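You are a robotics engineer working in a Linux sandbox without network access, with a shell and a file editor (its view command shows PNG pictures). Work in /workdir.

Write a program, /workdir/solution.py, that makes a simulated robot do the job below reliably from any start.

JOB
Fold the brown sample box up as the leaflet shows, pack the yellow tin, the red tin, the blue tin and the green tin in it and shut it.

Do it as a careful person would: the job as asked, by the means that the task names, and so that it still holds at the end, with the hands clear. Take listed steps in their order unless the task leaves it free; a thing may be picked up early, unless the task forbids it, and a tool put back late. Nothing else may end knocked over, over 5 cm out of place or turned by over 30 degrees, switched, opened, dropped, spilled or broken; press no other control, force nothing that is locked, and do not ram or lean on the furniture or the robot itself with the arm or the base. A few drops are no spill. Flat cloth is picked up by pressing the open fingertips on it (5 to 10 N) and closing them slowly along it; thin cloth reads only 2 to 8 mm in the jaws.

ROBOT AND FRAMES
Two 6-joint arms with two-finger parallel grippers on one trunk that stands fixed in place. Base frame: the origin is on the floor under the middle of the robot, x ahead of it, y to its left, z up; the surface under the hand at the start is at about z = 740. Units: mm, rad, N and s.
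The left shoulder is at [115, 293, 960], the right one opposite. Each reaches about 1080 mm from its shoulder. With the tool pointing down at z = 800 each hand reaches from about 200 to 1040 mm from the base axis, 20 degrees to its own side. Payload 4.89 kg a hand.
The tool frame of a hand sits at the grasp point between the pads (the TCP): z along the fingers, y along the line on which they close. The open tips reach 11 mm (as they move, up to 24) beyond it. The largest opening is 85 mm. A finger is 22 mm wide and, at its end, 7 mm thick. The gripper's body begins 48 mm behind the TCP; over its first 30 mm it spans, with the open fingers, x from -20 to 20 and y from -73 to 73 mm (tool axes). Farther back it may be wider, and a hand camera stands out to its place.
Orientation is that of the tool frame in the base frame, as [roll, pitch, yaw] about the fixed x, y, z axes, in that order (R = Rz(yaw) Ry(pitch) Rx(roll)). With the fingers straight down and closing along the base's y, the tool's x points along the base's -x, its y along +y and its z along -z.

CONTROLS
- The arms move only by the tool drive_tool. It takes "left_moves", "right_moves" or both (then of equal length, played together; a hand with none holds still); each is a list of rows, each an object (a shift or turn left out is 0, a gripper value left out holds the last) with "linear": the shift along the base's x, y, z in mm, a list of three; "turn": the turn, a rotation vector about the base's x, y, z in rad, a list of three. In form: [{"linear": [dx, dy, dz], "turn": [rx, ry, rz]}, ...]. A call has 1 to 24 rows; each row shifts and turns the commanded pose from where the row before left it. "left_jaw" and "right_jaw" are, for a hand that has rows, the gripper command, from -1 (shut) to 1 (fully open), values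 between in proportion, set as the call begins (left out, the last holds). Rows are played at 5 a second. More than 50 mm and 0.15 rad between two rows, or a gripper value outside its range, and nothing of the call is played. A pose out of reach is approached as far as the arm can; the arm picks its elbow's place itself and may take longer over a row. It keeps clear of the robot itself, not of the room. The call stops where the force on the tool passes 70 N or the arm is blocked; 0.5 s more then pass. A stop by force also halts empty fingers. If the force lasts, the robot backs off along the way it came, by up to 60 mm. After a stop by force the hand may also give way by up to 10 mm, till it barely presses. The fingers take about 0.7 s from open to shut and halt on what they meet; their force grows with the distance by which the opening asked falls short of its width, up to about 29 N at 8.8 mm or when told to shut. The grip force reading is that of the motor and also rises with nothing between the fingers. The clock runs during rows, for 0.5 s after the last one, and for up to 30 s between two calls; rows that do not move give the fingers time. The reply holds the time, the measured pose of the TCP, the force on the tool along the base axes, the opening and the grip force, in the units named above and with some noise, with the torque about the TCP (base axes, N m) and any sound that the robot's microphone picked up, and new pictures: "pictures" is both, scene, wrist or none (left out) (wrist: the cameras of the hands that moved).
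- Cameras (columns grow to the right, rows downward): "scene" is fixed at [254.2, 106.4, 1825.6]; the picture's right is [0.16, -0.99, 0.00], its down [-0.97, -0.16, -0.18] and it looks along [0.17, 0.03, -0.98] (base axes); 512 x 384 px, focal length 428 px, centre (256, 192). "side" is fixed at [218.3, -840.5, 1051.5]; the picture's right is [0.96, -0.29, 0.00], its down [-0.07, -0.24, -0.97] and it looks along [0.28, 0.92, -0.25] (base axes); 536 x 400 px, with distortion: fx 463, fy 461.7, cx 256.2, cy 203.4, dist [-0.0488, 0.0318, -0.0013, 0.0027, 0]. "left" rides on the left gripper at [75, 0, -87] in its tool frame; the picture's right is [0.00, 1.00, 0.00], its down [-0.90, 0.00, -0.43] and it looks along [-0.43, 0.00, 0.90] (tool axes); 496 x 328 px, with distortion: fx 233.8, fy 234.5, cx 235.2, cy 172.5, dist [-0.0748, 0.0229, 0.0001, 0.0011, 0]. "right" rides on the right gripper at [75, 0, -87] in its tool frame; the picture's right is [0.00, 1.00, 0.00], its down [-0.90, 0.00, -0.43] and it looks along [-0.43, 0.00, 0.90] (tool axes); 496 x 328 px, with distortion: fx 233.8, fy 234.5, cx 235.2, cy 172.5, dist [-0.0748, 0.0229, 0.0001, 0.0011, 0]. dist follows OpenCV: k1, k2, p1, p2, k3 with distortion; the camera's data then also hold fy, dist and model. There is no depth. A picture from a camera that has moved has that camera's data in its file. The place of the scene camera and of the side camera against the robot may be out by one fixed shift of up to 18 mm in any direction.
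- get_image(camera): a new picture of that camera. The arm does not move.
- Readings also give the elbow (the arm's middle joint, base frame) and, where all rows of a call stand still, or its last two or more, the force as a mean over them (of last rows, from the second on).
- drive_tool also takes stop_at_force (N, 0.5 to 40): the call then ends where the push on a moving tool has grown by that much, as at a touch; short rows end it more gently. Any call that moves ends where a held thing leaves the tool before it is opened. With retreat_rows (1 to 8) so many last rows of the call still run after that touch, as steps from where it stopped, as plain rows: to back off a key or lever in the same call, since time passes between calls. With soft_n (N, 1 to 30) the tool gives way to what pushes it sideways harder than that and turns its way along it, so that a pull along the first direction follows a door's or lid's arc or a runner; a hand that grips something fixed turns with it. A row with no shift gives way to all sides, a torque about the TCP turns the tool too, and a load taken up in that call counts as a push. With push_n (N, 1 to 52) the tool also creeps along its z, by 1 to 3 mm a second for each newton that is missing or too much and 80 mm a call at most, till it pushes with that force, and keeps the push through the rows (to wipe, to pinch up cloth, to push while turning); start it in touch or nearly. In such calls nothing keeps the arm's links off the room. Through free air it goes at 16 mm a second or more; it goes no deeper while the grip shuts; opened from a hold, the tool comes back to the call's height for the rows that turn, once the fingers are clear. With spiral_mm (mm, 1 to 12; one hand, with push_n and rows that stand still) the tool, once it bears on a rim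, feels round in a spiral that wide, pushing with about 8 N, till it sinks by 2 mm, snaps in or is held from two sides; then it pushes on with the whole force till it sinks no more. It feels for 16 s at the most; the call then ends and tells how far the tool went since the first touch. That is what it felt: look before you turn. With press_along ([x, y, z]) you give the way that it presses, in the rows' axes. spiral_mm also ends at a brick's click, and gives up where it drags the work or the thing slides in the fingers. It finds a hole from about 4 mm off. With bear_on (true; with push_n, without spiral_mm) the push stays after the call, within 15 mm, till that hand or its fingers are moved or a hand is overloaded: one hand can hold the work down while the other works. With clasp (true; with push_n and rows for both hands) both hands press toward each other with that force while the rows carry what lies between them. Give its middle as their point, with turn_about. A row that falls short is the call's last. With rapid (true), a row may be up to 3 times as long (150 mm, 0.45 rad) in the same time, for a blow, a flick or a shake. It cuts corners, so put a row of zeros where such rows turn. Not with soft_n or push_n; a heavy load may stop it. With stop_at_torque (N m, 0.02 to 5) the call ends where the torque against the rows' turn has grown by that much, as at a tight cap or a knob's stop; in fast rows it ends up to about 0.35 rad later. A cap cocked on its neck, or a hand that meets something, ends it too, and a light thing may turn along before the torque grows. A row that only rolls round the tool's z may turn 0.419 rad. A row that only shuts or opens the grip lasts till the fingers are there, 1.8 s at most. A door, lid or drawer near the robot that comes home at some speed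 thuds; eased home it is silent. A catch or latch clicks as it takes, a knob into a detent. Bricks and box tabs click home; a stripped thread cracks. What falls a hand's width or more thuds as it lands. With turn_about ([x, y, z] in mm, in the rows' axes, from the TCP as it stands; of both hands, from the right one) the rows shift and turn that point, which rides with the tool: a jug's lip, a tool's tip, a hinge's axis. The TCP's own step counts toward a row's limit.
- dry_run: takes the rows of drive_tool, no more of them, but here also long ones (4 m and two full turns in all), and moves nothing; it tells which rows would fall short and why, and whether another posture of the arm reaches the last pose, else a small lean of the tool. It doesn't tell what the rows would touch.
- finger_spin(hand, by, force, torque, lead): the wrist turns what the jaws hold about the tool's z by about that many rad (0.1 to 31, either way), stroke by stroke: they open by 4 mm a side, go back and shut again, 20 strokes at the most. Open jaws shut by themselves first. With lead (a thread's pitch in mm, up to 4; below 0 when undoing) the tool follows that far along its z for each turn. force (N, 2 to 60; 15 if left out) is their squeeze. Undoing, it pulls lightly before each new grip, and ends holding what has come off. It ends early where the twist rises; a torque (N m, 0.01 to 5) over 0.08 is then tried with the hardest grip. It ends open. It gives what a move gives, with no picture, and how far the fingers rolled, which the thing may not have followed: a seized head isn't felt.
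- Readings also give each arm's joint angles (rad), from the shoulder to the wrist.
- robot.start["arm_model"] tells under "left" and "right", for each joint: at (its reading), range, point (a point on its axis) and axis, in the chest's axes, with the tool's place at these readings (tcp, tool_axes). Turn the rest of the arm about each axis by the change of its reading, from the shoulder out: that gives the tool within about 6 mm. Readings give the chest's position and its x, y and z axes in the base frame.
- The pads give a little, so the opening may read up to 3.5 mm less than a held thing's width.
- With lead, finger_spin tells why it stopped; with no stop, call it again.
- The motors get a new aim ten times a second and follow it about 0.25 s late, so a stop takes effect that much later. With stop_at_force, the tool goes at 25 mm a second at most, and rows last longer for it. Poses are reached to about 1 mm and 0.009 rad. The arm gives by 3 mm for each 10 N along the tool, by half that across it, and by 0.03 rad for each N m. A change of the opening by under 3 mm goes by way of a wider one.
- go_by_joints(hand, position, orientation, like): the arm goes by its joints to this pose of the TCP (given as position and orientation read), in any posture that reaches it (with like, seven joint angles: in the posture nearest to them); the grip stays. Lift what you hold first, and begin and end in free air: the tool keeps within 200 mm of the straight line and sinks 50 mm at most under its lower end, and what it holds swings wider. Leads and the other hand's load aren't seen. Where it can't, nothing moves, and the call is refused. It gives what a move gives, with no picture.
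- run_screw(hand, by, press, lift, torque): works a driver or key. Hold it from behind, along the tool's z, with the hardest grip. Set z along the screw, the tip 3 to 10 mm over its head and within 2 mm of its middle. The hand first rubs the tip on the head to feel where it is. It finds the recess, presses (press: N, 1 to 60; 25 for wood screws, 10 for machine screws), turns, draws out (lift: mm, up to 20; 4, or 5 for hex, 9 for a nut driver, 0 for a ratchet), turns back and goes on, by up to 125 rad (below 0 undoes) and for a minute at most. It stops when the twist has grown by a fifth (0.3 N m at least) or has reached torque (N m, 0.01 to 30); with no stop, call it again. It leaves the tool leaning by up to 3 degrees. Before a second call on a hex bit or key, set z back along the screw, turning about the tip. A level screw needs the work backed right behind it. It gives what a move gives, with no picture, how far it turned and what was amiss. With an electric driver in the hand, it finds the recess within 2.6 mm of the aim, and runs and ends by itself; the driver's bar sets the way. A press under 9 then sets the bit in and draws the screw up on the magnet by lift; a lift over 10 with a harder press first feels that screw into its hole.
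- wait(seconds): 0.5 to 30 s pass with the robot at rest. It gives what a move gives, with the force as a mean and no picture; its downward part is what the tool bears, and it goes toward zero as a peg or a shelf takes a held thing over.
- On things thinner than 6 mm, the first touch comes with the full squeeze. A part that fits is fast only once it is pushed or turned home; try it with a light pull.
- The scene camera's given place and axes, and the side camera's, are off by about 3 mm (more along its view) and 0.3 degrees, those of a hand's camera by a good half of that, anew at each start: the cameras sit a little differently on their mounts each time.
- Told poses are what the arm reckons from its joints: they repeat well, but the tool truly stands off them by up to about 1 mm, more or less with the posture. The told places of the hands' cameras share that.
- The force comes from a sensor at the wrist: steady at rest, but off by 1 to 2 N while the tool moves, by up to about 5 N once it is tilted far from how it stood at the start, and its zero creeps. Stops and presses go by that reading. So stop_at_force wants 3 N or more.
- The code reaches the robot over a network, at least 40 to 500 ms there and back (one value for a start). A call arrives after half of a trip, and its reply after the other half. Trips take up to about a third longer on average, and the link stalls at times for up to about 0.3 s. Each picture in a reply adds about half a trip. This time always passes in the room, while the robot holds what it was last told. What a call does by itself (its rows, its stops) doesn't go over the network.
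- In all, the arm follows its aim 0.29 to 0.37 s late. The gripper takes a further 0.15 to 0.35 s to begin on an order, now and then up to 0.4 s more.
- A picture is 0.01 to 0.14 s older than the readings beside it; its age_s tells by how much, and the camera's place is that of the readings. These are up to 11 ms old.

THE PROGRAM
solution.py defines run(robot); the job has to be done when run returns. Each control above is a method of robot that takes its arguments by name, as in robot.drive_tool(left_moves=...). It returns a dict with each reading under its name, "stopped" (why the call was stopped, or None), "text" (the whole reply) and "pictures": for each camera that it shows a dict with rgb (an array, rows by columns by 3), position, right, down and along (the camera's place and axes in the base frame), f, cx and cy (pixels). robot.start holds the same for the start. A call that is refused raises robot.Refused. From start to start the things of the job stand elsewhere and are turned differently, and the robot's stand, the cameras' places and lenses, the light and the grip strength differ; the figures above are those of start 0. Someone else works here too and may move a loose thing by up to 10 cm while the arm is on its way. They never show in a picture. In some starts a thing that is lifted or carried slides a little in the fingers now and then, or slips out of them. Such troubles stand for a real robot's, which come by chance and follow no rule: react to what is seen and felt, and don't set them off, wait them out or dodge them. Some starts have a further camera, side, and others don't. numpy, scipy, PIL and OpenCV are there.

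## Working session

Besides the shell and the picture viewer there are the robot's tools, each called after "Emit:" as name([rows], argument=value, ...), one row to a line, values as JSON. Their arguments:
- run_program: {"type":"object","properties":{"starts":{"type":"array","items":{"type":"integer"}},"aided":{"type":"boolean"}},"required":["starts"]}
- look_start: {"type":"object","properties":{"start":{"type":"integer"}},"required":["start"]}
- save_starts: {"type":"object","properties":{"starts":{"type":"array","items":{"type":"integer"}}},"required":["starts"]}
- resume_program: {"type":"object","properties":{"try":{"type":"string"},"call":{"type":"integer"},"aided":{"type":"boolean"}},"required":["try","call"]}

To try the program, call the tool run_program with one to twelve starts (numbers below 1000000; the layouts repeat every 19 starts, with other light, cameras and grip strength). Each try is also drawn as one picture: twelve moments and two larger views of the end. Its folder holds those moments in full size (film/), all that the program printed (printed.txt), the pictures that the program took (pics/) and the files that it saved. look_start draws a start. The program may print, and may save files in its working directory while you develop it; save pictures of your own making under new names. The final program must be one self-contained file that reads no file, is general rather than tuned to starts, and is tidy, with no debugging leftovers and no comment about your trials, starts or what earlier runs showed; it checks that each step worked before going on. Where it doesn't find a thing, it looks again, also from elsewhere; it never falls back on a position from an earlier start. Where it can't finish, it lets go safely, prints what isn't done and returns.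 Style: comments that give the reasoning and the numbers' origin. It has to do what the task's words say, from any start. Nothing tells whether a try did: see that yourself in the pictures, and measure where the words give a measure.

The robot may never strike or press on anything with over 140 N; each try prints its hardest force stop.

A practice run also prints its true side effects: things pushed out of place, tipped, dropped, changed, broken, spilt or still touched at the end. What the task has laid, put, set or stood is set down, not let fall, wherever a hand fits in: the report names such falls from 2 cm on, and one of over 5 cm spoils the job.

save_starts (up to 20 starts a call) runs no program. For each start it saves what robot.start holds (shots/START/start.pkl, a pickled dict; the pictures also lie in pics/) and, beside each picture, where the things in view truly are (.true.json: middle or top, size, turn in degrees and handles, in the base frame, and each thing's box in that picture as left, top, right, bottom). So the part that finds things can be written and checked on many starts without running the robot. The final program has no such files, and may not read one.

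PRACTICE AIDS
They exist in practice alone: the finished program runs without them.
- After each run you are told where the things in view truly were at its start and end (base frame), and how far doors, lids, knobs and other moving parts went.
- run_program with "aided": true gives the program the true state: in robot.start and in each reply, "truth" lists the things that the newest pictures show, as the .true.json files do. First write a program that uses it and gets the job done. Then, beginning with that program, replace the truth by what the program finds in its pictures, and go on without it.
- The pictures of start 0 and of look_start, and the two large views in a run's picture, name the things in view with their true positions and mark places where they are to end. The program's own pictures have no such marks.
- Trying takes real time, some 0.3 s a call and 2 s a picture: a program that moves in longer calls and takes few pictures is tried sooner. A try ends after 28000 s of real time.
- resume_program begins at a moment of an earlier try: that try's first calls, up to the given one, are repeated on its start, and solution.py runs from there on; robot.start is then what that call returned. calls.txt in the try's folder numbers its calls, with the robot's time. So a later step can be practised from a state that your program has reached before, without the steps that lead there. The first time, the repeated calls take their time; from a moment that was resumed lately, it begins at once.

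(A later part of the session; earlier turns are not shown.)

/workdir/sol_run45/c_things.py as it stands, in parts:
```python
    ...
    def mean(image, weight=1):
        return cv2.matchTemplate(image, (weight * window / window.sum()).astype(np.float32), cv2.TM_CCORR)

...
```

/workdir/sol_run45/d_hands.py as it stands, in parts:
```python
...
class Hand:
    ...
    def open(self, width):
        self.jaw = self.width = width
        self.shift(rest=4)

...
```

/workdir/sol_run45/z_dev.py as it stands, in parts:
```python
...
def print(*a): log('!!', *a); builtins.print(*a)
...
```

```bash
cd /workdir && head -c 29000 sol/e_job.py
```

```text
# ---------------------------------------------------------------- the job

class Stage:
    """What a part of the job needs of the box's place, in the box frame.

    spots are (X, Y, free radius) on the mat; left and right are the (X, Y) over which those wrists work.
    """

    def __init__(self, angles, spots, left, right):
        self.angles, self.spots, self.work = angles, spots, {'left': left, 'right': right}

    def margin(self, job, places, angle):
        """By how many mm the tightest need is met, with the box's origin at each of the places."""
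        def at(x, y):
            return places + (rz(angle) @ [x, y, 0])[:2]

        return np.min([job.mat.room(at(x, y)) - radius for x, y, radius in self.spots]
                      + [hand.reach(at(x, y)) for hand in job.hands for x, y in self.work[hand.name]], 0)

    def best_frame(self, job):
        """The box's present frame if that will do, else a near one with room to spare."""
        here = job.box.origin[:2]
        if self.angles[0] - 2 <= job.box.angle <= self.angles[-1] + 2 and self.margin(job, here, job.box.angle) > 3:
            return job.box
        places = np.mgrid[330:680:5, -400:100:5].reshape(2, -1).T.astype(float)
        scores = np.array([np.minimum(self.margin(job, places, a), 25) - 0.02 * np.linalg.norm(places - here, axis=1)
                           for a in self.angles])
        a, k = np.unravel_index(scores.argmax(), scores.shape)
        return Frame(*places[k], self.angles[a])


# The fingers come down some 20 beyond each free edge, and lie low in front of the front wall to roll it.
FRONT_STAGE = Stage((-10, -5, 0, 5, 10),
                    [(s * x, y, r) for s in (1, -1) for x, y, r in
                     [(150, 0, 25), (132, 126, 10), (0, 195, 25), (40, 250, 10), (121, -223, 5), (66, -285, 5)]],
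                    left=[(-150, -25), (87, 118), (-87, 118), (0, 195), (87, 0)], right=[(150, 25), (47, 0), (0, -225)])
# Turned a little to the left, the box keeps the right wrist out of line with its elbow when the tool lies level.
BACK_STAGE = Stage((5, 10),
                   [(s * x, y, r) for s in (1, -1) for x, y, r in
                    [(86, 69, 20), (0, 110, 10), (140, -183, 25), (0, -305, 25), (40, -390, 5)]] + [(165, -183, 10)],
                   left=[(-140, -183), (-60, -183), (48, 65), (-48, 65)], right=[(-87, -113), (140, -183), (0, -330), (0, 65)])

FROM_AFAR = turn([0, 1, 0], 45) @ tool(90)  # the right hand's wrist leans out over the far side
FRONT_WALL = 65.5  # Y of the middle of the finished front wall, which is 9.5 thick
SLOTS = [(32, -28), (-32, -28), (32, 22), (-32, 22)]  # for the tins: clear of where the wings and the flap come down
TIN_GRIP = 34, 44  # what the jaws read on a tin, which is 40 across


class Job(Arms):
    def __init__(self, robot):
        super().__init__(robot)
        self.hands = (self.left, self.right)
        self.folds, self.tipped = dict.fromkeys(PANELS, 0.0), False  # the card's state, as last seen
        self.mounts = {}  # how far each camera sits off its told place
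        self.mat = None
        self.first = 1  # the sign of X of the side that is folded first
        self.packed = set()

    # ------------------------------------------------------------ looking

    def picture(self, camera):
        return Picture(self.robot.get_image(camera=camera)['pictures'][camera], camera, self.mounts.get(camera, (0, 0, 0)))

    def survey(self):
        """Finds the blank, the cameras' true places and the free part of the mat."""
        pictures = self.search()
        # Seen from opposite sides, a camera's error moves the blank opposite ways, so both can be worked out.
        close = []
        for hand in self.hands:
            for yaw in (-90 * hand.side, 90 * hand.side):
                hand.travel(self.box.out([0, -56, 0]) * [1, 1, 0] + [0, -30 * sin(yaw), 190], tool(yaw), 190, 85, BASE)
                close.append(self.picture(hand.name))
            self.stand_by(hand, away=400)
        fits = [self.fit([picture]) for picture in close]
        self.box = fits[-1].frame
        if max(fit.frame.gap(self.box) for fit in fits) > 14:
            raise Trouble('the blank was moved while it was being measured')
        fit = Fit(close, self.box, {}, cameras=('left', 'right'))
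        if not fit.good(self.box):
            raise Trouble('the blank is not seen clearly')
        self.box, self.mounts = fit.frame, fit.mounts
        scene = self.picture('scene')
        self.mounts['scene'] = scene.axes @ (self.box.origin - self.fit([scene]).frame.origin)
        pictures = [Picture(p.data, p.name, self.mounts[p.name]) for p in [scene] + pictures + close]
        self.mat = Mat(pictures, self.box, card_shape({}))
        self.first = max((1, -1), key=self.ease_of_side)

    def ease_of_side(self, s):
        """The first side is folded where the blank lies: there must be mat beside it, within a hand's reach."""
        edge = self.box.out([s * 150, 0, 0])
        return min(self.mat.room(edge), max(hand.reach(edge) for hand in self.hands) / 2)

    def search(self):
        """Seeks the box all over the bench and at any turn, with the hands aside. Gives the pictures taken."""
        aside = zip(self.hands, (280, -520))
        self.drive({hand: hand.route(np.array([470, y, 300]), tool(), 300, BASE) for hand, y in aside}, rest=1)
        pictures = [self.picture(camera) for camera in ('scene', 'left', 'right')]
        shape = card_shape(self.folds, self.tipped)
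        for picture in pictures:
            frame = search_box(picture, shape, Frame(480, -150, 0), np.array([260, 420]), np.arange(0, 360, 4))
            fit = Fit([picture], frame, self.folds, self.tipped)
            if fit.hits > 40 and fit.share > 0.55:
                self.box = fit.frame
                return pictures
        raise Trouble('the box is not to be seen')

    def fit(self, pictures, creases=()):
        """The best fit of the box where it was, or up to 120 mm from there, and lying either way."""
        fits = []
        for tipped in [self.tipped] + [not self.tipped] * int(self.folds['back wall'] > 15 and not self.packed):
            found = search_box(pictures[0], card_shape(self.folds, tipped), self.box, 120, np.arange(-30, 31, 3))
            for frame in (self.box, found):
                folds = dict(self.folds)
                for name in creases:
                    folds[name] = search_fold(pictures, frame, folds, tipped, name)
                fits.append(Fit(pictures, frame, folds, tipped, creases))
        return max(fits, key=lambda fit: fit.hits * fit.share * (1.2 if fit is fits[0] else 1))

    def look(self, hand, *creases):
        """Finds the box and the named creases' angles with a hand's camera. Tells how far the box was off."""
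        pictures = [self.picture(hand.name)]
        fit = self.fit(pictures, creases)
        if not fit.good(self.box):
            hand.shift(z=120, rest=2)
            pictures.insert(0, self.picture(hand.name))
            hand.shift(z=-120)
            fit = self.fit(pictures, creases)
        if not fit.good(self.box):
            raise Lost('the box is not seen where it was')
        gap = fit.frame.gap(self.box)
        self.box, self.folds, self.tipped = fit.frame, fit.folds, fit.tipped
        return gap

    def view(self, hand, *creases):
        """Looks at the box from the hand's own end, where the other hand and the raised panels hide least."""
        toward = self.toward(hand)
        y, z = {1: (-110, 190), -1: (-270, 150)}[toward] if self.tipped else (85 * toward, max(130, self.over()))
        hand.travel(np.array([0, y, z]), tool(-90 * toward), self.over())
        return self.look(hand, *creases)

    # ------------------------------------------------------------ getting about

    def toward(self, hand):
        """1 if the box's front is toward the hand's arm, else -1."""
        return hand.side * (1 if abs(self.box.angle) < 90 else -1)

    def over(self):
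        """A height at which the fingertips clear the card."""
        return max(80, max(corners[:, 2].max() for corners in card_shape(self.folds, self.tipped)) + 30)

    def stand_by(self, *hands, away=250):
        for hand in hands:
            hand.lift_off()
        height = max(150, self.over())
        self.drive({hand: hand.route(np.array([470, self.box.y + hand.side * away, height]), tool(-90 * hand.side), height, BASE)
                    for hand in hands})

    def let_go(self):
        """Frees both hands from whatever they were doing and takes them out of the way."""
        for hand in self.hands:
            if not hand.pressing:
                hand.sync()
                if hand.jaw == 0 and hand.read('width') > TIN_GRIP[0]:  # a tin is set down first
                    hand.shift(z=8 - hand.tip()[2], step=4, stop_at_force=6)
                if hand.jaw < 8:
                    hand.open(min(hand.read('width') + 14, 85))
        for hand in sorted(self.hands, key=lambda hand: bool(hand.pressing)):
            hand.lift_off()
            hand.shift(z=max(self.over() - hand.tip()[2], 0), step=20)
        self.stand_by(*self.hands)

    def hold(self, holder, spot, axes, *creases):
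        """Holds the card to the mat at a spot, while the other hand's camera tells where it lies."""
        worker = self.other(holder)
        if holder.pressing == spot and f'{holder.name}_still pressing with' in self.reply:
            return
        self.stand_by(*self.hands)
        for _ in range(3):
            holder.travel(np.array([*spot, 70]), axes, self.over(), width=25)
            if self.view(worker, *creases) < 25:
                break
            self.stand_by(worker)
        holder.move([(np.array([*spot, 20]), axes)], step=25, rest=2)
        holder.press(spot, 30)  # on the mat (friction 0.35) this holds well against the 10 N of prying
        if self.look(worker, *creases) > 15:
            raise Trouble('the box was moved as the hand came down')

    def take_wall(self, hand, spot, axes, least, most):
        """Pinches a standing wall from above."""
        for _ in range(3):
            hand.travel(np.array([*spot, max(110, self.over())]), axes, self.over(), width=36)
            if self.look(hand) < 25:
                break
        hand.move([(np.array([*spot, z]), axes) for z in (62, 16)], step=25)
        hand.pinch(least, most, 'wall')

    def place_box(self, stage, spot, yaw, least, most):
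        """Takes the box by a standing wall to a place that suits the stage."""
        for _ in range(3):
            goal = stage.best_frame(self)
            if goal.gap(self.box) < 12:
                return
            swing = wrap(goal.angle - self.box.angle)
            grip = np.array([*spot, 16])

            def ease(choice):
                hand, yaw = choice
                start, end = self.box.out(grip), goal.out(grip)
                first = wrap(yaw + self.box.angle, hand.mid_yaw(start))
                return min(hand.reach(start), hand.reach(end), 3 * (170 - abs(first - hand.mid_yaw(start))),
                           3 * (170 - abs(first + swing - hand.mid_yaw(end))))

            hand, grip_yaw = max([(hand, y) for hand in self.hands for y in (yaw, yaw + 180)], key=ease)
            # A small turn is made with the card gliding on the mat. A big one needs more room than there is between
            # the leaflet and the robot's bench, so it is made above them, over the widest part of the mat.
            aloft = abs(swing) > 60
            self.stand_by(*self.hands, away=450 if aloft else 280 + abs(goal.y - self.box.y))
            self.take_wall(hand, spot, tool(grip_yaw), least, most)
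            middle = np.array([0, -56, 0])
            start, end = (np.array([*frame.out(middle)[:2], self.box.angle + a]) for frame, a in ((self.box, 0), (goal, swing)))
            legs = [start] + [np.array([*self.mat.widest, a]) for a in (start[2], end[2]) if aloft] + [end]
            frames = [Frame(*step).shifted(*-middle[:2]) for a, b in zip(legs, legs[1:])
                      for step in np.linspace(a, b, 2 + int(abs(b[2] - a[2]) / 6))]
            lift = 190 if aloft else 3
            path = [hand.poses([(grip + lift * UP, tool(grip_yaw))], frame=frame)[0] for frame in frames]
            try:
                self.drive({hand: path}, step=20)
                self.box = goal
            finally:
                hand.shift(z=-lift, step=12, rest=2)
            hand.open(36)
            hand.shift(z=self.over() + 20, step=30, rest=1)
            self.look(hand)
        raise Trouble('the box does not get to a place with room to fold it')

    # ------------------------------------------------------------ folding

    def fold_side(self, s):
        """Leaflet step 2. Card springs back by some 55 degrees, less the longer it is held."""
        side = 'side', s
        worker = max(self.hands, key=lambda hand: hand.reach(self.box.out([s * 150, 0, 0])))
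        holder = self.other(worker)
        toward = self.toward(holder)
        self.hold(holder, (-20 * s, 42 * toward), tool(-90 * toward, 45 * toward), side)
        yaw = 90 - 90 * s  # the camera toward the box's middle, away from the shoulders, if the last joint allows
        if abs(wrap(worker.possible_yaw(yaw, [s * 120, 0, 0]) - yaw)) > 1:
            yaw += 180
        flap = Flap(worker, (s * 86.5, 25 * toward), (s, 0), 48, tool(yaw))
        worker.travel(*flap.point(56, 40), self.over(), width=30)
        if self.folds[side] < 24:
            flap.pry(self.folds[side], 62)
        self.folds[side] = 84
        flap.fold(148, 33, 10, -30 * toward)  # any farther and the ears, lying on the flat walls, would be bent back
        self.folds.update({('front ear', s): -3, ('back ear', s): -3})
        self.view(worker, side)
        if self.folds[side] < 80:  # on a side that leans out, the ear stands in the inner wall's way
            raise Trouble('the side does not stand upright')

    def fold_ear(self, hand, end, s):
        """Pinches an ear near its tip and rolls it round its upright crease, far enough past square to stay there."""
        ear = ('front ear' if end > 0 else 'back ear'), s
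        radius = 52 if end > 0 else 47  # 8 short of the ear's tip
        start = self.folds[ear] if self.folds[ear] > 20 else 0

        def point(angle, z=16, out=0):
            return (np.array([s * (87.5 + out - radius * sin(angle)), end * (66 + radius * cos(angle)), z]),
                    tool(s * end * (angle - 90)))

        hand.travel(*point(start, 65, 5), self.over(), width=40)
        hand.move([point(start, 16, 5)], step=25)
        hand.jaw = hand.width = 0.0
        hand.move([point(start, 16, 5), point(start)], rest=4)
        hand.check_grip(1, 7, 'ear')
        self.folds[ear] = 86  # where it springs back to from 163
        hand.move([point(a) for a in np.arange(163, start, -8)[::-1]], rest=10)
        hand.check_grip(1, 7, 'ear')
        hand.move([point(a) for a in np.linspace(155, 86, 10)])
        hand.open(20)
        self.view(hand, ear)
        if self.folds[ear] < 65:
            raise Trouble('the ear does not stay in')

    def fold_front_ear(self, s):
        """Leaflet step 3."""
        self.hold(self.right, (0, -40), tool(90, -45), ('front ear', s))
        self.fold_ear(self.left, 1, s)

    def raise_front_wall(self):
        """Leaflet step 4. A push would only bend the inner wall, so that is pinched and carries the front wall up."""
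        hand = self.left
        self.hold(self.right, (0, -40), tool(90, -45), 'front wall')
        if self.folds['front wall'] > 30:
            return
        flap = Flap(hand, (0, 121), (0, 1), 49, tool(-90))
        hand.travel(*flap.point(57, 40), self.over(), width=10)
        flap.pry(self.folds['inner wall'], 50)  # leaves the edge some 12 mm over the mat

        def point(wall, inner, out=0, up=0):
            """22 along the inner wall, for the front wall's and the inner wall's slopes."""
            return (np.array([0, 69 + flap.length - 49 + 52 * cos(wall) + 22 * cos(inner) + out,
                              2.2 + 52 * sin(wall) + 22 * sin(inner) + up]), tool(0, 90 - inner))

        hand.shift(z=50)
        hand.move([point(0, 45, 32, 50)], width=30)
        hand.move([point(0, 45, 32), point(0, 45)], step=15)
        hand.pinch(1, 7, 'inner wall')
        self.folds.update({'front wall': 44, 'wall top': 6, 'inner wall': 11})
        hand.move([point(a, 45 + 0.65 * a) for a in range(5, 90, 6)], step=10, rest=4)
        hand.move([point(a, a + 18) for a in range(80, 45, -8)], step=10)
        hand.move([point(48, 66)] * 3 + [point(48, 66, 18, 42)], width=40, step=20)
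        self.view(hand, 'front wall')
        if self.folds['front wall'] < 30:
            raise Trouble('the front wall does not stay up')

    def crease_wall_top(self):
        """Leaflet step 5 needs two creases that lie 7 apart. Left to itself the inner one would take most of the bend,
        and the outer one would spring the tabs out again. So the outer one is made first, with the inner one between the pads.
        """
        hand = self.left
        self.hold(self.right, (0, -40), tool(90, -45), 'front wall')

        def point(wall, bend, out=3):
            """out from the outer crease, for the front wall's slope and the bend there."""
            return (np.array([0, 69 + 48.4 * cos(wall) + out * cos(wall + bend),
                              CARD / 2 + 48.4 * sin(wall) + out * sin(wall + bend)]), tool(0, 90 - wall - bend))

        wall, bend = self.folds['front wall'], self.folds['wall top'] + self.folds['inner wall']
        hand.travel(*point(wall, bend, 75), self.over(), width=26)
        hand.move([point(wall, bend)], step=20)
        hand.pinch(1, 7, 'inner wall')
        self.folds.update({'wall top': 52, 'inner wall': 14})
        hand.move([point(*station) for station in np.linspace((wall, bend), (30, 112), 14)])
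        self.wait(5)
        hand.move([point(*station) for station in np.linspace((30, 112), (wall, 60), 8)])
        hand.open(26)
        hand.move([point(wall, 64, 75)], step=25)
        self.view(hand, 'wall top')
        if self.folds['wall top'] < 35:
            raise Trouble('the wall top is not creased')

    def roll_inner_wall(self):
        """Leaflet step 5. One finger backs the front wall; the other rolls the inner wall over the ears and down."""
        hand = self.left
        self.hold(self.right, (0, -40), tool(90, -45), 'front wall', 'inner wall')
        if self.clicks >= 2 and self.folds['front wall'] > 80:
            return
        self.clicks = 0

        def go(jaw, stations, **options):
            """A station is Y and z of the outer fingertip, the tool's lean and the opening that the jaws will have."""
            hand.jaw = hand.width = jaw
            self.drive({hand: [hand.poses([(np.array([0, y, z]), tool(0, lean))], (0, width / 2), width=width)[0]
                               for y, z, lean, width in stations]}, **options)

        hand.travel(np.array([0, 170, 120]), tool(0, 35), self.over(), width=60)
        go(60, [(190, 50, 60, 60)])
        go(60, [(165, 14, 60, 60), (120, 14, 60, 60), (85, 26, 60, 60), (70, 33, 60, 60), (70, 33, 58, 46)], step=8)
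        go(46, [(70, 33, 58, 46), (70, 33, 52, 46), (70, 33, 46, 34)], rest=2)
        go(34, [(70, 32, lean, 34) for lean in (44, 37, 30, 23)], step=6, rest=2)
        go(34, [(70, 30, lean, 34) for lean in (15, 7, 0)] + [(70, 22, 0, 34)], step=6, rest=2)
        go(24, [(70, 20, 0, 26), (70, 15, 0, 24)], rest=3)
        self.folds.update({'front wall': 47, 'wall top': 35, 'inner wall': 62})  # where it springs to if it does not latch
        # The tabs drag on the floor on their way to the slots. Rising as they squeeze, the fingers take the load off them.
        for _ in range(4):
            hand.move([(np.array([0, FRONT_WALL, z]), tool()) for z in (13, 13, 14, 15, 16, 17, 18, 19)], width=0, rest=2)
            if hand.read('width') < 11.5:
                break
            hand.open(24)
        try:
            hand.check_grip(7, 11.5, 'doubled front wall')
            self.latch_tabs()
        except Trouble:
            hand.open(85)  # the walls spring apart, and would cling between half-open jaws
            raise
        self.folds.update({'front wall': 90, 'wall top': 88, 'inner wall': 92})
        for s in (1, -1):
            self.folds.update({('side', s): 90, ('front ear', s): 90})
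        hand.shift(z=60, step=25)
        self.view(hand)

    def latch_tabs(self):
        """The left hand keeps the tabs over their slots, with a grip that lets them slide; the right presses them home."""
        presser = self.right
        self.left.jaw = 6.5
        self.left.move([(np.array([0, FRONT_WALL, 15]), tool())], rest=2)
        presser.lift_off()
        presser.move([(np.array([0, -80, 90]), tool(90, -45))], width=0)
        presser.move([(np.array(tip), FROM_AFAR) for tip in ((110, -40, 90), (100, 64, 90), (56, 64, 76))], step=30, rest=1)
        presser.touch(24, 'top of the front wall')
        presser.shift(z=-4, step=2, rest=2)
        while self.clicks < 2 and presser.force()[2] < 50 and presser.tip()[2] > 49:  # the finished wall is 50 high
            presser.shift(z=-2, rest=2)
        if self.clicks >= 2:  # the tabs click 1 mm deep in their slots; free of the grip, they sink the rest of the way
            self.left.open(30)
            presser.shift(z=-np.clip((30 - presser.force()[2]) / 3.3, 0, 6), step=2, rest=3)
        presser.move([(np.array([x, y, 90]), FROM_AFAR) for x, y in ((70, 64), (110, 40), (110, -80))], step=30)
        self.stand_by(presser)
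        if self.clicks < 2:
            raise Trouble('the tabs have not clicked into their slots')

    def fold_back_ear(self, s):
        """Leaflet step 6. The left hand holds the front wall at the corner that is out of the right hand's way."""
        self.stand_by(self.right)
        self.take_wall(self.left, (-48 * s, FRONT_WALL), tool(), 7, 12)
        self.view(self.right, ('back ear', s))
        self.fold_ear(self.right, -1, s)
        self.left.open(30)
        self.left.shift(z=70, step=30)

    def wall_point(self, angle, up=0):
        """The grip on the front wall with the floor tipped up by the angle."""
        return BACK_CREASE + rx(angle) @ [0, 69 + FRONT_WALL, 14.7 + up], tool(0, -angle)

    def fold_back_wall(self):
        """Leaflet step 7. Tipping the tray upright creases the back wall while the mat keeps the lid straight."""
        hand = self.right
        self.stand_by(*self.hands, away=300)
        self.take_wall(hand, (0, FRONT_WALL), tool(), 7, 12)
        hand.move([self.wall_point(a) for a in np.linspace(5, 93, 16)], rest=10)
        hand.check_grip(7, 12, 'front wall')
        # The crease springs back to about 36 degrees. Let go there, the box stays on its lid, ready for the wings.
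        hand.move([self.wall_point(a) for a in np.linspace(85, 36, 8)], rest=1)
        self.folds['back wall'], self.tipped = 36, True
        hand.open(34)
        hand.move([self.wall_point(36, 70)], step=25)
        self.stand_by(hand)
        self.view(self.left, 'back wall')
        if not self.tipped or self.folds['back wall'] < 22:
            raise Trouble('the back wall is not creased')

    def hold_lid(self, holder, crease):
        if holder is self.left:  # leaning less, to stay over the tipped tray
            self.hold(holder, (0, -160), tool(90, 30), crease)
        else:
            self.hold(holder, (40, -200), tool(90, -45), crease)

    def fold_wing(self, s):
        """Leaflet step 8. A wing has to lean in a little, or it would land on the side as the lid shuts."""
        wing = 'wing', s
        worker = self.right if s > 0 else self.left
        self.hold_lid(self.other(worker), wing)
        yaw = worker.possible_yaw(180, [s * 100, -190, 0])  # the camera on the far side, clear of the other arm
        flap = Flap(worker, (s * 82, -183), (s, 0), 39.5, tool(yaw))
        if s < 0:  # high over the near wing the wrist would meet the right upper arm, so it comes down beside the tray
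            worker.travel(np.array([-141, -110, 62]), flap.axes, self.over(), width=10)
        worker.travel(*flap.point(48, 40), 62 if s < 0 else self.over(), width=10)
        if self.folds[wing] < 24:
            flap.pry(self.folds[wing], 62)
        self.folds[wing] = 97
        flap.fold(180, 29, 2, -20 if s > 0 else 0)
        self.view(worker, wing)
        if self.folds[wing] < 88:
            raise Trouble('the wing does not stay in')

    def fold_flap(self):
        """Leaflet step 9. Only the flap's spring against the front wall keeps the lid shut, so it is not overbent."""
        self.hold_lid(self.left, 'flap')
        flap = Flap(self.right, (0, -245), (0, -1), 40, tool(90))
        self.right.travel(*flap.point(48, 40), self.over(), width=10)
        if self.folds['flap'] < 24:
            flap.pry(self.folds['flap'], 62)
        self.folds['flap'] = 60
        flap.fold(114, 29, 0.5, 0)
        self.view(self.right, 'flap')
        if self.folds['flap'] < 45:
            raise Trouble('the flap does not stay in')

    def right_tray(self):
        """Sets the tray down on its floor again."""
        hand = self.left
        self.stand_by(*self.hands, away=330)
        self.view(hand, 'back wall')
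        if self.tipped:
            angle = self.folds['back wall']
            hand.travel(*self.wall_point(angle, 75), self.over() + 20, width=36)
            hand.move([self.wall_point(angle, 5)], step=25)
            hand.jaw = hand.width = 0.0
            hand.move([self.wall_point(a) for a in np.linspace(angle, 0, 7)], rest=2)
            hand.check_grip(7, 12, 'front wall')
            self.tipped = False
            hand.open(30)
            self.view(hand)
        if self.tipped:
            raise Trouble('the tray does not stay on its floor')

    # ------------------------------------------------------------ packing

    def tins_in(self, picture, middle, half):
        """The places of the tins that the picture shows near middle. Chance patterns in wood or cloth stay under 0.7."""
        found = {colour: find_tin(picture, colour, middle, half) for colour in TIN_HUES}
        return {colour: place for colour, (score, place) in found.items() if score > 0.7}

    def seek_tin(self, colour):
        """Where a tin is. Each place of the left hand gives its camera a new view and frees more of the scene camera's."""
        for y in (None, 400, 200, 0):
            if y is not None:
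                self.left.travel(np.array([450, y, 260]), tool(-90), 260, frame=BASE)
            for camera in ('scene',) if y is None else ('left', 'scene'):
                tins = self.tins_in(self.picture(camera), np.array([480, -50]), np.array([320, 520]))
                if colour in tins:
                    return tins[colour]
        raise Trouble(f'the {colour} tin is not to be seen')

    def tin_grip(self, place, others):
        """The tool's axes and lean for a tin: clear of other tins and the tray's walls, and leaning out near the arm's foot."""
        out = place[:2] - self.left.foot
        lean = np.degrees(np.arcsin(np.clip((350 - np.linalg.norm(out)) / 260, 0, 0.4)))  # the wrist is 260 from the tips

        def room(yaw):
            """Up to the 16 that a finger needs round its middle."""
            fingers = [place + side * rz(yaw)[:, 1] for side in (-34, 34)]
            return min([np.linalg.norm(finger - other) - 20 for finger in fingers for other in others]
                       + [abs(max(np.abs(self.box.into(finger)[:2]) - [86, 65])) - 3 for finger in fingers] + [16])

        yaw = max(heading(out) + np.array([0, -15, 15, -30, 30, -45, 45, -60, 60, -75, 75, -90]), key=room)
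        return rz(yaw - self.box.angle + 90) @ tool(-90, -lean), lean

    def tin_miss(self, colour, spot, top=TIN_TOP):
        """The way from a tin to the spot where it should be; infinite if the left hand's camera does not see it there.

        With so little to choose from, a weaker match will do than in a search.
        """
        score, place = find_tin(self.picture('left'), colour, self.box.out([*spot, 0]), 50, top)
        return spot - self.box.into(place)[:2] if score > 0.6 else np.full(2, np.inf)

    def take_tin(self, colour):
        """Grips a tin, looking again at each stage of the way. Gives the fingertips' height and the tool's lean."""
        hand = self.left
        place, others = self.seek_tin(colour), []
        for _ in range(5):
            hand.travel(self.box.into(place) + 100 * UP, self.tin_grip(place, others)[0], self.over(), width=56)
            tins = self.tins_in(self.picture('left'), place, 150)
            place, expected, others = tins.pop(colour, place), place, list(tins.values())
            if np.linalg.norm(place - expected) > 25:
                continue
            # Just over the tin, the hand shades its
```

```bash
cd /workdir && tail -c +29001 sol/e_job.py
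```

```text
 lid from the lamp's glare.
            at, (axes, lean) = self.box.into(place), self.tin_grip(place, others)
            hand.move([(at + z * UP, axes) for z in (66, 34)], step=25, rest=2)
            miss = self.tin_miss(colour, at[:2])
            if np.linalg.norm(miss) < 6:  # the jaws have 8 to spare on each side
                break
            place = self.box.out(at - [*miss, 0]) if np.isfinite(miss).all() else self.seek_tin(colour)
        else:
            raise Trouble(f'the {colour} tin does not stay in one place')
        low = 11 + 11 * sin(lean)  # the tips' lower corner stays 4 over the tray when the jaws have shut
        if hand.move([(at + low * UP, axes)], step=5, stop_at_force=8) and hand.tip()[2] > low + 5:
            raise Trouble(f'the fingers came down on something beside the {colour} tin')
        hand.pinch(*TIN_GRIP, f'{colour} tin')
        return low, lean

    def set_tin_down(self, colour, slot, low):
        """A tin that has slid in the fingers comes down off its place, or on a neighbour, which is 20 high."""
        hand = self.left
        for _ in range(3):
            hand.touch(42, "box's floor", step=2)
            hand.check_grip(*TIN_GRIP, f'{colour} tin')
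            perched = hand.tip()[2] > low + 12
            miss = np.nan_to_num(self.tin_miss(colour, slot, TIN_TOP + 20 * perched), posinf=0)
            if np.linalg.norm(miss) < 4 and not perched:
                return
            hand.shift(z=6)
            hand.shift(*miss, step=5, rest=2)
        raise Trouble(f'the {colour} tin does not come down in its place')

    def pack_tin(self, colour, slot):
        hand = self.left
        low, lean = self.take_tin(colour)
        axes, height = tool(-90, -lean), low + 58  # the tin's bottom clears the walls by 10
        hand.travel(np.array([slot[0], 60, height]), axes, height)
        hand.check_grip(*TIN_GRIP, f'{colour} tin')
        self.look(hand)
        hand.move([(np.array([*slot, z]), axes) for z in (height, low + 28)], step=20, rest=2)
        self.set_tin_down(colour, slot, low)
        hand.open(50)
        hand.shift(z=25, rest=2)
        if np.linalg.norm(self.tin_miss(colour, slot)) > 12:
            raise Trouble(f'the {colour} tin does not stand in its place in the box')
        self.packed.add(colour)

    # ------------------------------------------------------------ shutting

    def shut_lid(self):
        """Leaflet step 10. The right hand's open jaws take back wall and lid round together; the left tucks the flap in."""
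        front, back = self.left, self.right
        self.stand_by(back, away=330)
        self.view(front)
        leaning = tool(-90, 45)
        front.travel(np.array([0, FRONT_WALL - 7.8, 68]), leaning, 110, width=60)
        front.press('front wall', 22)

        def upper(place, pitch=35):
            return back.poses([(place, tool(0, pitch - 90))], (0, 42.5))[0]

        def lid_at(slope):
            """The upper fingertip stays 80 from the lid's crease, or it would drag the box along.

            Once the lower one, 85 away, meets the upright back wall, the hand tilts so that it stays there.
            """
            tip = rx(slope) @ [0, 80, CARD / 2]
            return upper(BACK_CREASE + 48 * UP + tip, max(35, np.degrees(np.arcsin((tip[1] + 1.8) / 85))))

        def tuck(y, z):
            """The fingertips' upper corner. It stays over 10 above the flap's edge, which would catch on it."""
            return front.poses([(np.array([0, y, z]), leaning)], (-11, 0))[0]

        back.travel(np.array([0, -284, 135]), tool(0, -55), self.over(), width=85)
        self.drive({back: [upper(np.array([0, -240, 95]))]})
        sweep = (30, 165), (37, 160), (45, 155), (55, 148), (65, 142), (75, 136), (85, 130), (90, 128)
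        self.drive({back: [upper(BACK_CREASE + rx(-a) @ [0, -r, -CARD / 2]) for a, r in sweep]}, step=12, rest=2)
        self.drive({back: [lid_at(slope) for slope in range(84, 41, -6)]}, step=10, rest=2)
        self.folds.update({'back wall': 90, 'lid': 90, 'flap': 88})
        front.lift_off()
        front.move([(np.array([0, 115, 75]), leaning)])
        # Under a slope of 20 the flap's edge would no longer swing in over the front wall.
        self.drive({back: [lid_at(slope) for slope in (36, 30, 25)]}, rest=2)
        self.drive({front: [tuck(100, 100), tuck(72, 92), tuck(60, 84), tuck(52, 79)]}, step=8, rest=2)
        self.drive({back: [lid_at(slope) for slope in (22, 20, 18, 16, 13)],
                    front: [tuck(52, 76), tuck(53, 74), tuck(54, 72), tuck(55, 70), tuck(57, 68)]}, rest=2)
        self.drive({front: [tuck(110, 90)]})
        self.drive({back: [lid_at(slope) for slope in (9, 6, 3, 1, 0.3)]}, rest=3)
        back.shift(y=-70, z=110)
        self.stand_by(front)
        # Seen from behind, a gaping lid shows against the mat beyond the box. Only its last 5 degrees are
        # hidden by the front wall's outline, so a shut lid reads between 175 and 180.
        back.travel(np.array([0, -70, 130]), tool(90, -20), 150)
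        self.look(back, 'lid', 'back wall')
        if self.folds['back wall'] + self.folds['lid'] < 170:
            raise Trouble('the lid is not shut')

    # ------------------------------------------------------------ the whole

    def steps(self):
        yield 'find the blank', self.survey
        yield 'fold the first side up', lambda: self.fold_side(self.first)
        yield 'make room for the front', lambda: self.place_box(FRONT_STAGE, (88 * self.first, -30), 90, 1, 7)
        yield 'fold the second side up', lambda: self.fold_side(-self.first)
        yield 'fold the near front ear in', lambda: self.fold_front_ear(-1)
        yield 'fold the far front ear in', lambda: self.fold_front_ear(1)
        yield 'fold the front wall up', self.raise_front_wall
        yield 'crease the wall top', self.crease_wall_top
        yield 'roll the inner wall over', self.roll_inner_wall
        yield 'make room for the back', lambda: self.place_box(BACK_STAGE, (0, FRONT_WALL), 0, 7, 12)
        yield 'fold the far back ear in', lambda: self.fold_back_ear(1)
        yield 'fold the near back ear in', lambda: self.fold_back_ear(-1)
        yield 'fold the back wall up', self.fold_back_wall
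        yield 'fold the near wing in', lambda: self.fold_wing(-1)
        yield 'fold the far wing in', lambda: self.fold_wing(1)
        yield 'fold the flap in', self.fold_flap
        yield 'set the tray down', self.right_tray
        for colour, slot in zip(TIN_HUES, SLOTS):
            yield f'pack the {colour} tin', lambda: self.pack_tin(colour, slot)
        yield 'shut the lid', self.shut_lid
        yield 'take the hands clear', lambda: self.stand_by(*self.hands, away=300)

    def attempt(self, name, step):
        """Every step begins by looking, so after a trouble it can simply be begun again."""
        for _ in range(4):
            try:
                step()
                return True
            except (Trouble, self.robot.Refused) as trouble:
                print(f'Trying to {name}: {trouble}')
                try:
                    self.let_go()
                    if isinstance(trouble, Lost):
                        self.search()
                except (Trouble, self.robot.Refused) as trouble:
                    print(f'Letting go: {trouble}')
        return False


def run(robot):
    job = Job(robot)
    steps = job.steps()
    for name, step in steps:
        if not job.attempt(name, step):
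            print('Not done: ' + '; '.join([name] + [later for later, _ in steps][:-1]) + '.')
            return
    print('The box is folded, packed and shut.')
```

```bash
cd /workdir && ls runs/045_start223 && head -c 1500 runs/045_start223/calls.txt && ls runs/045_start223/pics | head -100 && cat tset.py geo.py | head -120 && cat mk && cat sol/z_dev.py
```

```text
calls.txt
film
film.png
pics
printed.txt
solution.py
1 3.3 s drive_tool
2 3.4 s get_image
3 3.5 s get_image
4 3.6 s get_image
5 7.8 s drive_tool
6 7.9 s get_image
7 13.5 s drive_tool
8 14.6 s drive_tool
9 14.7 s get_image
10 20.2 s drive_tool
11 21.1 s drive_tool
12 24.8 s drive_tool
13 24.9 s get_image
14 30.4 s drive_tool
15 31.5 s drive_tool
16 31.6 s get_image
17 37.1 s drive_tool
18 38.0 s drive_tool
19 39.4 s get_image
20 41.6 s drive_tool
21 45.1 s drive_tool
22 47.5 s drive_tool
23 47.5 s get_image
24 49.5 s drive_tool
25 52.0 s drive_tool
26 54.1 s drive_tool
27 54.2 s get_image
28 58.8 s drive_tool
29 60.7 s drive_tool
30 63.0 s drive_tool
31 65.3 s drive_tool
32 67.4 s drive_tool
33 68.7 s drive_tool
34 70.0 s drive_tool
35 72.1 s drive_tool
36 74.0 s drive_tool
37 76.3 s drive_tool
38 77.4 s drive_tool
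39 79.7 s drive_tool
40 82.4 s drive_tool
41 92.9 s wait
42 94.8 s drive_tool
43 98.5 s drive_tool
44 98.6 s get_image
45 100.3 s drive_tool
46 101.8 s drive_tool
47 104.7 s drive_tool
48 107.4 s drive_tool
49 107.5 s get_image
50 109.2 s drive_tool
51 111.7 s drive_tool
52 113.6 s drive_tool
53 114.9 s drive_tool
54 117.0 s drive_tool
55 118.7 s drive_tool
56 118.8 s get_image
57 121.3 s drive_tool
58 124.2 s drive_tool
59 126.5 s drive_tool
60 126.6 s get_image
61 128.7 s drive_tool
62 131.1 s drive_tool
63 132.6 s drive_tool
64 132.7 s get_image
65 137.1 s drive_tool
66 139.0 s drive_tool
67 141.7 s drive_tool
68 142.6 s drive_tool
69 144.7 s drive_tool
70 146.0 s drive_tool
71 148.1 s drive_tool
72 150.0 s drive_t000_left.json
000_left.png
000_right.json
000_right.png
000_scene.json
000_scene.png
000_side.json
000_side.png
002_scene.json
002_scene.png
003_left.json
003_left.png
004_right.json
004_right.png
006_left.json
006_left.png
010_left.json
010_left.png
015_right.json
015_right.png
019_right.json
019_right.png
023_scene.json
023_scene.png
028_right.json
028_right.png
033_right.json
033_right.png
056_right.json
056_right.png
062_right.json
062_right.png
071_right.json
071_right.png
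076_left.json
076_left.png
080_left.json
080_left.png
100_left.json
100_left.png
106_left.json
106_left.png
111_left.json
111_left.png
123_left.json
123_left.png
133_left.json
133_left.png
154_left.json
154_left.png
166_left.json
166_left.png
192_left.json
192_left.png
194_left.json
194_left.png
198_left.json
198_left.png
206_left.json
206_left.png
209_left.json
209_left.png
214_right.json
214_right.png
224_right.json
224_right.png
229_left.json
229_left.png
233_right.json
233_right.png
244_right.json
244_right.png
250_right.json
250_right.png
261_left.json
261_left.png
265_left.json
265_left.png
269_left.json
269_left.png
288_left.json
288_left.png
294_right.json
294_right.png
298_right.json
298_right.png
317_right.json
317_right.png
334_right.json
334_right.png
341_left.json
341_left.png
347_left.json
347_left.png
349_left.json
349_left.png
351_scene.json
351_scene.png
353_left.json
353_left.png
# labelled tin looks -> v/tset.pkl : dict(data, mount, tag, truth={colour:(x,y,ztop)}, near=(colour) for close looks)
import glob,re,json,pickle,numpy as np
from geo import loadpic
def images(run):
    n=[int(l.split()[0]) for l in open(run+'/calls.txt') if 'get_image' in l]
    p=[f[:-4] for f in sorted(glob.glob(run+'/pics/*.png')) if not f.split('/')[-1].startswith('000_')]
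    assert len(n)==len(p),(run,len(n),len(p))
    return dict(zip(n,p))
def vec(s): return np.array([float(x) for x in s.split()])
if __name__=='__main__':
    S=[]
    for run in sorted(glob.glob('runs/042_*')):
        s=int(run.split('start')[1]); I=images(run)
        T={t['name']:t for t in json.load(open(f'shots/{s%19}/pics/000_scene.true.json'))['things']}
        o=np.array([*T['brown sample box']['centre'][:2],740.])
        ev=[]; tip=None; held=None
        for l in open(run+'/log.txt'):
            m=re.match(r'#(\d+) .*\|l \[([^\]]*)\]',l)
            if m: tip=vec(m[2])
            m=re.match(r'\s+miss #(\d+) (\w+) ([\d.]+) \[([^\]]*)\] T \[([^\]]*)\]',l)
            if m:
                t=vec(m[5]); ev.append((int(m[1]),'miss',{m[2]:o+np.array([*(tip[:2]-t[:2]),-t[2]+10])},o+[tip[0],tip[1],0]))
            m=re.match(r'\s+tins #(\d+) (\w+)(.*)',l)
            if m:
                ev.append((int(m[1]),m[2],{c:o+np.array([*vec(a),0])+vec(e)+[0,0,10] for c,a,e in re.findall(r'(\w+) \[([^\]]*)\] err \[([^\]]*)\]',m[3])},None))
        for k,(n,kind,tr,spot) in enumerate(ev):
            if kind=='miss': S.append(dict(path=I[n],tag=f'{s}#{n}',kind='close',truth=tr,spot=spot)); continue
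            full=dict(tr)
            for c in ('yellow','red','blue','green'):
                if c in full: continue
                nxt=[e[2][c] for e in ev[k:] if c in e[2]]; prv=[e[2][c] for e in ev[:k] if c in e[2]]
                full[c]=(nxt or prv[::-1])[0]
            S.append(dict(path=I[n],tag=f'{s}#{n}',kind=kind,truth=full))
    for f in sorted(glob.glob('shots/*/pics/000_scene.true.json')+glob.glob('shots/*/pics/000_left.true.json')):
        T={t['name']:t for t in json.load(open(f))['things'] if t['name'].endswith(' tin')}
        S.append(dict(path=f[:-10],tag='shot'+f.split('/')[1],kind='scene' if 'scene' in f else 'left',truth={k[:-4]:np.array(t['centre'])+[0,0,10] for k,t in T.items()}))
    for f in sorted(glob.glob('runs/041*/look*.pkl')+glob.glob('runs/03[2-5]*/look*.pkl')):
        d=pickle.load(open(f,'rb')); n=int(re.findall(r'look(\d+)',f)[0])
        T={k[:-4]:np.array(v['centre'])+[0,0,10] for k,v in d['T'].items() if k.endswith(' tin') and v['at']>=n-1}
        if (T and n>290) or n%4==0: S.append(dict(path=f,tag=f[5:8]+'_'+f.split('start')[1].split('/')[0]+f'#{n}',kind='look',truth=T))
    pickle.dump(S,open('v/tset.pkl','wb')); print(len(S),{k:sum(s['kind']==k for s in S) for k in ('close','scene','left','look')})
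import json,numpy as np,cv2
from PIL import Image
def loadpic(path):
    j=json.load(open(path+'.json')); j={k:(np.array(v) if isinstance(v,list) else v) for k,v in j.items()}
    j['rgb']=np.array(Image.open(path+'.png').convert('RGB')); return j
def project(c,P):
    d=np.asarray(P,float)-c['position']; z=d@c['along']; x=d@c['right']/z; y=d@c['down']/z
    r2=x*x+y*y
    if 'dist' in c:
        k1,k2,p1,p2,k3=c['dist']; g=1+k1*r2+k2*r2*r2+k3*r2**3
        x,y=x*g+2*p1*x*y+p2*(r2+2*x*x),y*g+p1*(r2+2*y*y)+2*p2*x*y
    u=c['f']*x+c['cx']; v=c.get('fy',c['f'])*y+c['cy']
    bad=(z<1)|(r2>2.5)
    return np.where(bad,-1e4,u),np.where(bad,-1e4,v)
#!/bin/bash
# mk final | mk dev [STOP] [SIDE] [statefile]
cd /workdir
if [ $1 = final ]; then cat sol/[a-e]_*.py > solution.py; else
cat sol/[a-e]_*.py sol/z_dev.py > solution.py
echo "STOP=${2:-99}; SIDE=${3:-0}" >> solution.py
if [ -n "$4" ]; then echo "RESUME='$(base64 -w0 $4)'" >> solution.py; else echo "RESUME=None" >> solution.py; fi
[ -f extra.py ] && cat extra.py >> solution.py
fi
python -c "import ast;ast.parse(open('solution.py').read())"; wc -l solution.py


# ---- development wrapper (not part of the final program)
import inspect, pickle, base64, builtins, traceback, time as _time
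np.set_printoptions(precision=1, suppress=True, linewidth=200)
_log = open('log.txt', 'w')
def log(*a): _log.write(' '.join(str(x) for x in a) + '\n'); _log.flush()
def print(*a): log('!!', *a); builtins.print(*a)
SHORT={'left side':'S+','right side':'S-','left front ear':'fe+','right front ear':'fe-','front wall':'FW','wall top':'WT','inner wall':'IW','left back ear':'be+','right back ear':'be-','back wall':'BW','lid':'Lid','left lid wing':'w+','right lid wing':'w-','lid flap':'Fl'}
def short(k): return {'side':'S','front ear':'fe','back ear':'be','wing':'w'}[k[0]]+'+-'[k[1]<0] if isinstance(k,tuple) else SHORT.get(k,SHORT.get('lid '+k))
class Spy:
    def __init__(s, robot): s.r=robot; s.start=robot.start; s.Refused=robot.Refused; s.n=0; s.job=None; s.T={}; s.t=0
    def where(s):
        f=[x for x in inspect.stack(0)[2:] if x.function not in('drive','move','shift','<lambda>','attempt','run','<module>','wait','picture','<listcomp>','go')]
        return '/'.join('%s:%d'%(x.function,x.lineno) if k==0 else x.function for k,x in enumerate(f[:2]))
    def truth(s,r):
        T=r.get('truth')
        if not T: return
        for t in (T['things'] if isinstance(T,dict) else T): s.T[t['name'].replace('brown sample box ','')]=dict(t,at=s.n)
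    def told(s):
        o=[]; b=s.T.get('brown sample box')
        if b and b['at']>=s.n-1:
            c=np.array(b['centre']); 
            if b['tilt']>5: c=c-rz(b['yaw']+180)@(BACK_CREASE+rx(b['tilt'])@[0,69,0])
            o.append('err %s %.0f tilt %s;'%(s.job.box.into(c)[:2],wrap(b['yaw']+180-s.job.box.angle),b['tilt']))
        return ' '.join(o+['%s %.0f'%(v,s.T[k]['now']) for k,v in SHORT.items() if k in s.T and s.T[k]['at']>=s.n-1 and abs(s.T[k]['now'])>.7])
    def drive_tool(s,**k):
        s.n+=1; r=s.r.drive_tool(**k); j=s.job; j.reply=r; s.t=r['time']
        hs=[h for h in j.hands if h.name+'_moves' in k]
        snd=[l for l in r['text'].split('\n') if not l.startswith(('left','right','chest','time','stopped','stops so')) or 'out of reach' in l]
        st=str(r['stopped'] or '')
        log('#%d t%.0f %s'%(s.n,r['time'],s.where()),*['|%s %s F%s w%.1f'%(h.name[0],h.tip(),h.force().round().astype(int),h.read('width')) for h in hs],*['o%s'%h.force().round().astype(int) for h in j.hands if h not in hs and h.pressing],
            ('touch' if 'changed by' in st else 'left-tool' if 'held thing' in st else 'STOP '+st[:200]) if st else '',' '.join(snd)[:250])
        return r
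    def wait(s,**k): s.n+=1; r=s.r.wait(**k); s.t=r['time']; return r
    def get_image(s,**k):
        s.n+=1; r=s.r.get_image(**k); s.truth(r); s.t=r.get('time',s.t); return r
    def side(s,tag=''):
        if 'side' in s.start['pictures'] or RESUME:
            try: s.get_image(camera='side'); log('  T #%d'%s.n,tag,s.told())
            except Exception as e: log('no side',e)
_fit=Job.fit
def fit(self,pictures,creases=()):
    f=_fit(self,pictures,creases); old=self.box; self.box=f.frame; sp=self.robot
    log('  L #%d %s'%(sp.n,pictures[0].name),'(%.1f %.1f %.1f) gap %.1f n%d %.2f'%(f.frame.x,f.frame.y,f.frame.angle,f.frame.gap(old),f.hits,f.share),'' if f.good(old) else 'BAD','tipped'*f.tipped,*['%s=%.0f~0'%(short(c),f.folds[c]) for c in creases],'| T',sp.told())
    pickle.dump(dict(pics=[(p.data,p.name,self.mounts.get(p.name,(0,0,0))) for p in pictures],box=(old.x,old.y,old.angle),folds=self.folds,tipped=self.tipped,creases=creases,T=sp.T),open('look%03d.pkl'%sp.n,'wb'))
    self.box=old
    return f
Job.fit=fit
_tins=Job.tins_in
def tins_in(self,picture,middle,half):
    t=_tins(self,picture,middle,half); sp=self.robot
    log('  tins #%d %s'%(sp.n,picture.name),*['%s %s err %s'%(c,self.box.into(p)[:2],(np.array(sp.T[c+' tin']['centre'])-p) if c+' tin' in sp.T else '') for c,p in t.items()])
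    return t
Job.tins_in=tins_in
_ft=find_tin
def find_tin(picture,colour,middle,half,top=TIN_TOP):
    r=_ft(picture,colour,middle,half,top)
    if np.max(half)==50: log('  close',colour,'%.2f'%r[0],(r[1]-middle)[:2])
    return r
def run(robot):
    sp=Spy(robot); job=Job(sp); sp.job=job; skip=0
    if RESUME:
        st=pickle.loads(base64.b64decode(RESUME)); skip=st['k']; job.box=Frame(*st['box']); job.mat=Mat.__new__(Mat); job.mat.distance=cv2.imdecode(st['mat'],0)-60.; job.mat.widest=st['widest']
        for a in('folds','tipped','mounts','packed'): setattr(job,a,st[a])
        for h in job.hands: h.pose,h.jaw,h.width,h.pressing,h.zero=st[h.name]
        job.first=st['first']
    try:
        for k,(name,step) in enumerate(job.steps()):
            if k<skip: continue
            if k>=STOP: break
            log('== %d %s (call %d, t %.0f)'%(k,name,sp.n,sp.t))
            if job.mat is not None:
                st=dict(k=k,first=job.first,box=(job.box.x,job.box.y,job.box.angle),mat=cv2.imencode('.png',np.clip(job.mat.distance+60,0,255).astype(np.uint8))[1],widest=job.mat.widest,**{a:getattr(job,a) for a in('folds','tipped','mounts','packed')},**{h.name:(h.pose,h.jaw,h.width,h.pressing,h.zero) for h in job.hands})
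                pickle.dump(st,open('state%02d.pkl'%k,'wb'))
            if k==1 and job.mat: log('mounts',job.mounts,'widest',job.mat.widest)
            ok=job.attempt(name,step)
            if SIDE and k>0 or not ok: sp.side()
            if not ok: print('Not done:',name); return
        print('done' if STOP>30 else 'stopped early')
    except Exception:
        print(traceback.format_exc())
```

```bash
cd /workdir && cat > tbright.py <<'E'
import glob,numpy as np
from PIL import Image
rows=[]
for run in sorted(glob.glob('runs/04[2-5]_*')):
    o=[]
    for cam in('scene','left','right'):
        m=[np.asarray(Image.open(f).convert('RGB')).mean() for f in glob.glob(run+f'/pics/*_{cam}.png')]
        o.append('%s %3.0f-%3.0f'%(cam[0],min(m),max(m)))
    print(run[5:],*o,sep=' | ')
E
python tbright.py; ls runs/042_*/look*.pkl | wc -l; nproc
```

```text
042_start100 | s 111-132 | l 103-174 | r 116-116
042_start101 | s 113-119 | l  95-159 | r 114-114
042_start102 | s  98-103 | l  90-133 | r 108-108
042_start103 | s  89- 95 | l  83-120 | r 106-106
042_start104 | s 100-110 | l  99-154 | r 115-115
042_start105 | s 107-110 | l  88-147 | r 103-103
042_start106 | s 107-113 | l  81-121 | r  94- 94
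042_start107 | s  97-100 | l  86-123 | r 104-104
042_start108 | s 101-114 | l  86-163 | r 128-128
042_start109 | s  90- 95 | l  93-141 | r 110-110
043_start200 | s 152-164 | l  92-162 | r 102-151
043_start201 | s 109-115 | l  74-129 | r  90-135
043_start202 | s  99-106 | l  75-119 | r  81-128
043_start203 | s 100-107 | l  79-139 | r  82-113
043_start204 | s 126-136 | l  80-126 | r  95-121
043_start205 | s  90- 96 | l  62-102 | r  83-129
043_start206 | s 105-115 | l  72-123 | r  88-123
043_start207 | s  94- 97 | l  68-128 | r  78-113
043_start208 | s 104-111 | l  77-115 | r  78-132
043_start209 | s 118-124 | l  71-117 | r  82-128
043_start210 | s  98-106 | l  92-145 | r  78-129
043_start211 | s  90-104 | l  69-111 | r  79-123
044_start200 | s 155-156 | l 114-114 | r 107-133
045_start212 | s 110-116 | l  66-124 | r  81-135
045_start213 | s 109-118 | l  89-163 | r  97-147
045_start214 | s 108-118 | l  64-114 | r  76-119
045_start215 | s  92- 99 | l  69-112 | r  79-118
045_start216 | s 107-112 | l  76-140 | r  90-148
045_start217 | s 113-125 | l  84-144 | r 100-140
045_start218 | s 115-123 | l  77-121 | r  90-143
045_start219 | s  96-102 | l  63-113 | r  84-142
045_start220 | s 109-112 | l  71-138 | r  67-108
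045_start221 | s 102-111 | l  68-122 | r  90-139
045_start222 | s  80- 88 | l  64- 99 | r  65-101
045_start223 | s 102-109 | l  27- 54 | r  74-119
0
2ls: cannot access 'runs/042_*/look*.pkl': No such file or directory
```

Emit:
save_starts(starts=[300,301,302,303,304,305,306,307,308,309,310,311,312,313,314,315,316,317,318,319])

```text
shots/300: start.pkl, pics/000_scene.true.json, pics/000_right.true.json, pics/000_left.true.json, pics/000_side.true.json
shots/301: start.pkl, pics/000_scene.true.json, pics/000_right.true.json, pics/000_left.true.json, pics/000_side.true.json
shots/302: start.pkl, pics/000_scene.true.json, pics/000_right.true.json, pics/000_left.true.json, pics/000_side.true.json
shots/303: start.pkl, pics/000_scene.true.json, pics/000_right.true.json, pics/000_left.true.json, pics/000_side.true.json
shots/304: start.pkl, pics/000_scene.true.json, pics/000_right.true.json, pics/000_left.true.json, pics/000_side.true.json
shots/305: start.pkl, pics/000_scene.true.json, pics/000_right.true.json, pics/000_left.true.json, pics/000_side.true.json
shots/306: start.pkl, pics/000_scene.true.json, pics/000_right.true.json, pics/000_left.true.json, pics/000_side.true.json
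shots/307: start.pkl, pics/000_scene.true.json, pics/000_right.true.json, pics/000_left.true.json, pics/000_side.true.json
shots/308: start.pkl, pics/000_scene.true.json, pics/000_right.true.json, pics/000_left.true.json, pics/000_side.true.json
shots/309: start.pkl, pics/000_scene.true.json, pics/000_right.true.json, pics/000_left.true.json, pics/000_side.true.json
shots/310: start.pkl, pics/000_scene.true.json, pics/000_right.true.json, pics/000_left.true.json, pics/000_side.true.json
shots/311: start.pkl, pics/000_scene.true.json, pics/000_right.true.json, pics/000_left.true.json, pics/000_side.true.json
shots/312: start.pkl, pics/000_scene.true.json, pics/000_right.true.json, pics/000_left.true.json, pics/000_side.true.json
shots/313: start.pkl, pics/000_scene.true.json, pics/000_right.true.json, pics/000_left.true.json, pics/000_side.true.json
shots/314: start.pkl, pics/000_scene.true.json, pics/000_right.true.json, pics/000_left.true.json, pics/000_side.true.json
shots/315: start.pkl, pics/000_scene.true.json, pics/000_right.true.json, pics/000_left.true.json, pics/000_side.true.json
shots/316: start.pkl, pics/000_scene.true.json, pics/000_right.true.json, pics/000_left.true.json, pics/000_side.true.json
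shots/317: start.pkl, pics/000_scene.true.json, pics/000_right.true.json, pics/000_left.true.json, pics/000_side.true.json
shots/318: start.pkl, pics/000_scene.true.json, pics/000_right.true.json, pics/000_left.true.json, pics/000_side.true.json
shots/319: start.pkl, pics/000_scene.true.json, pics/000_right.true.json, pics/000_left.true.json, pics/000_side.true.json
```

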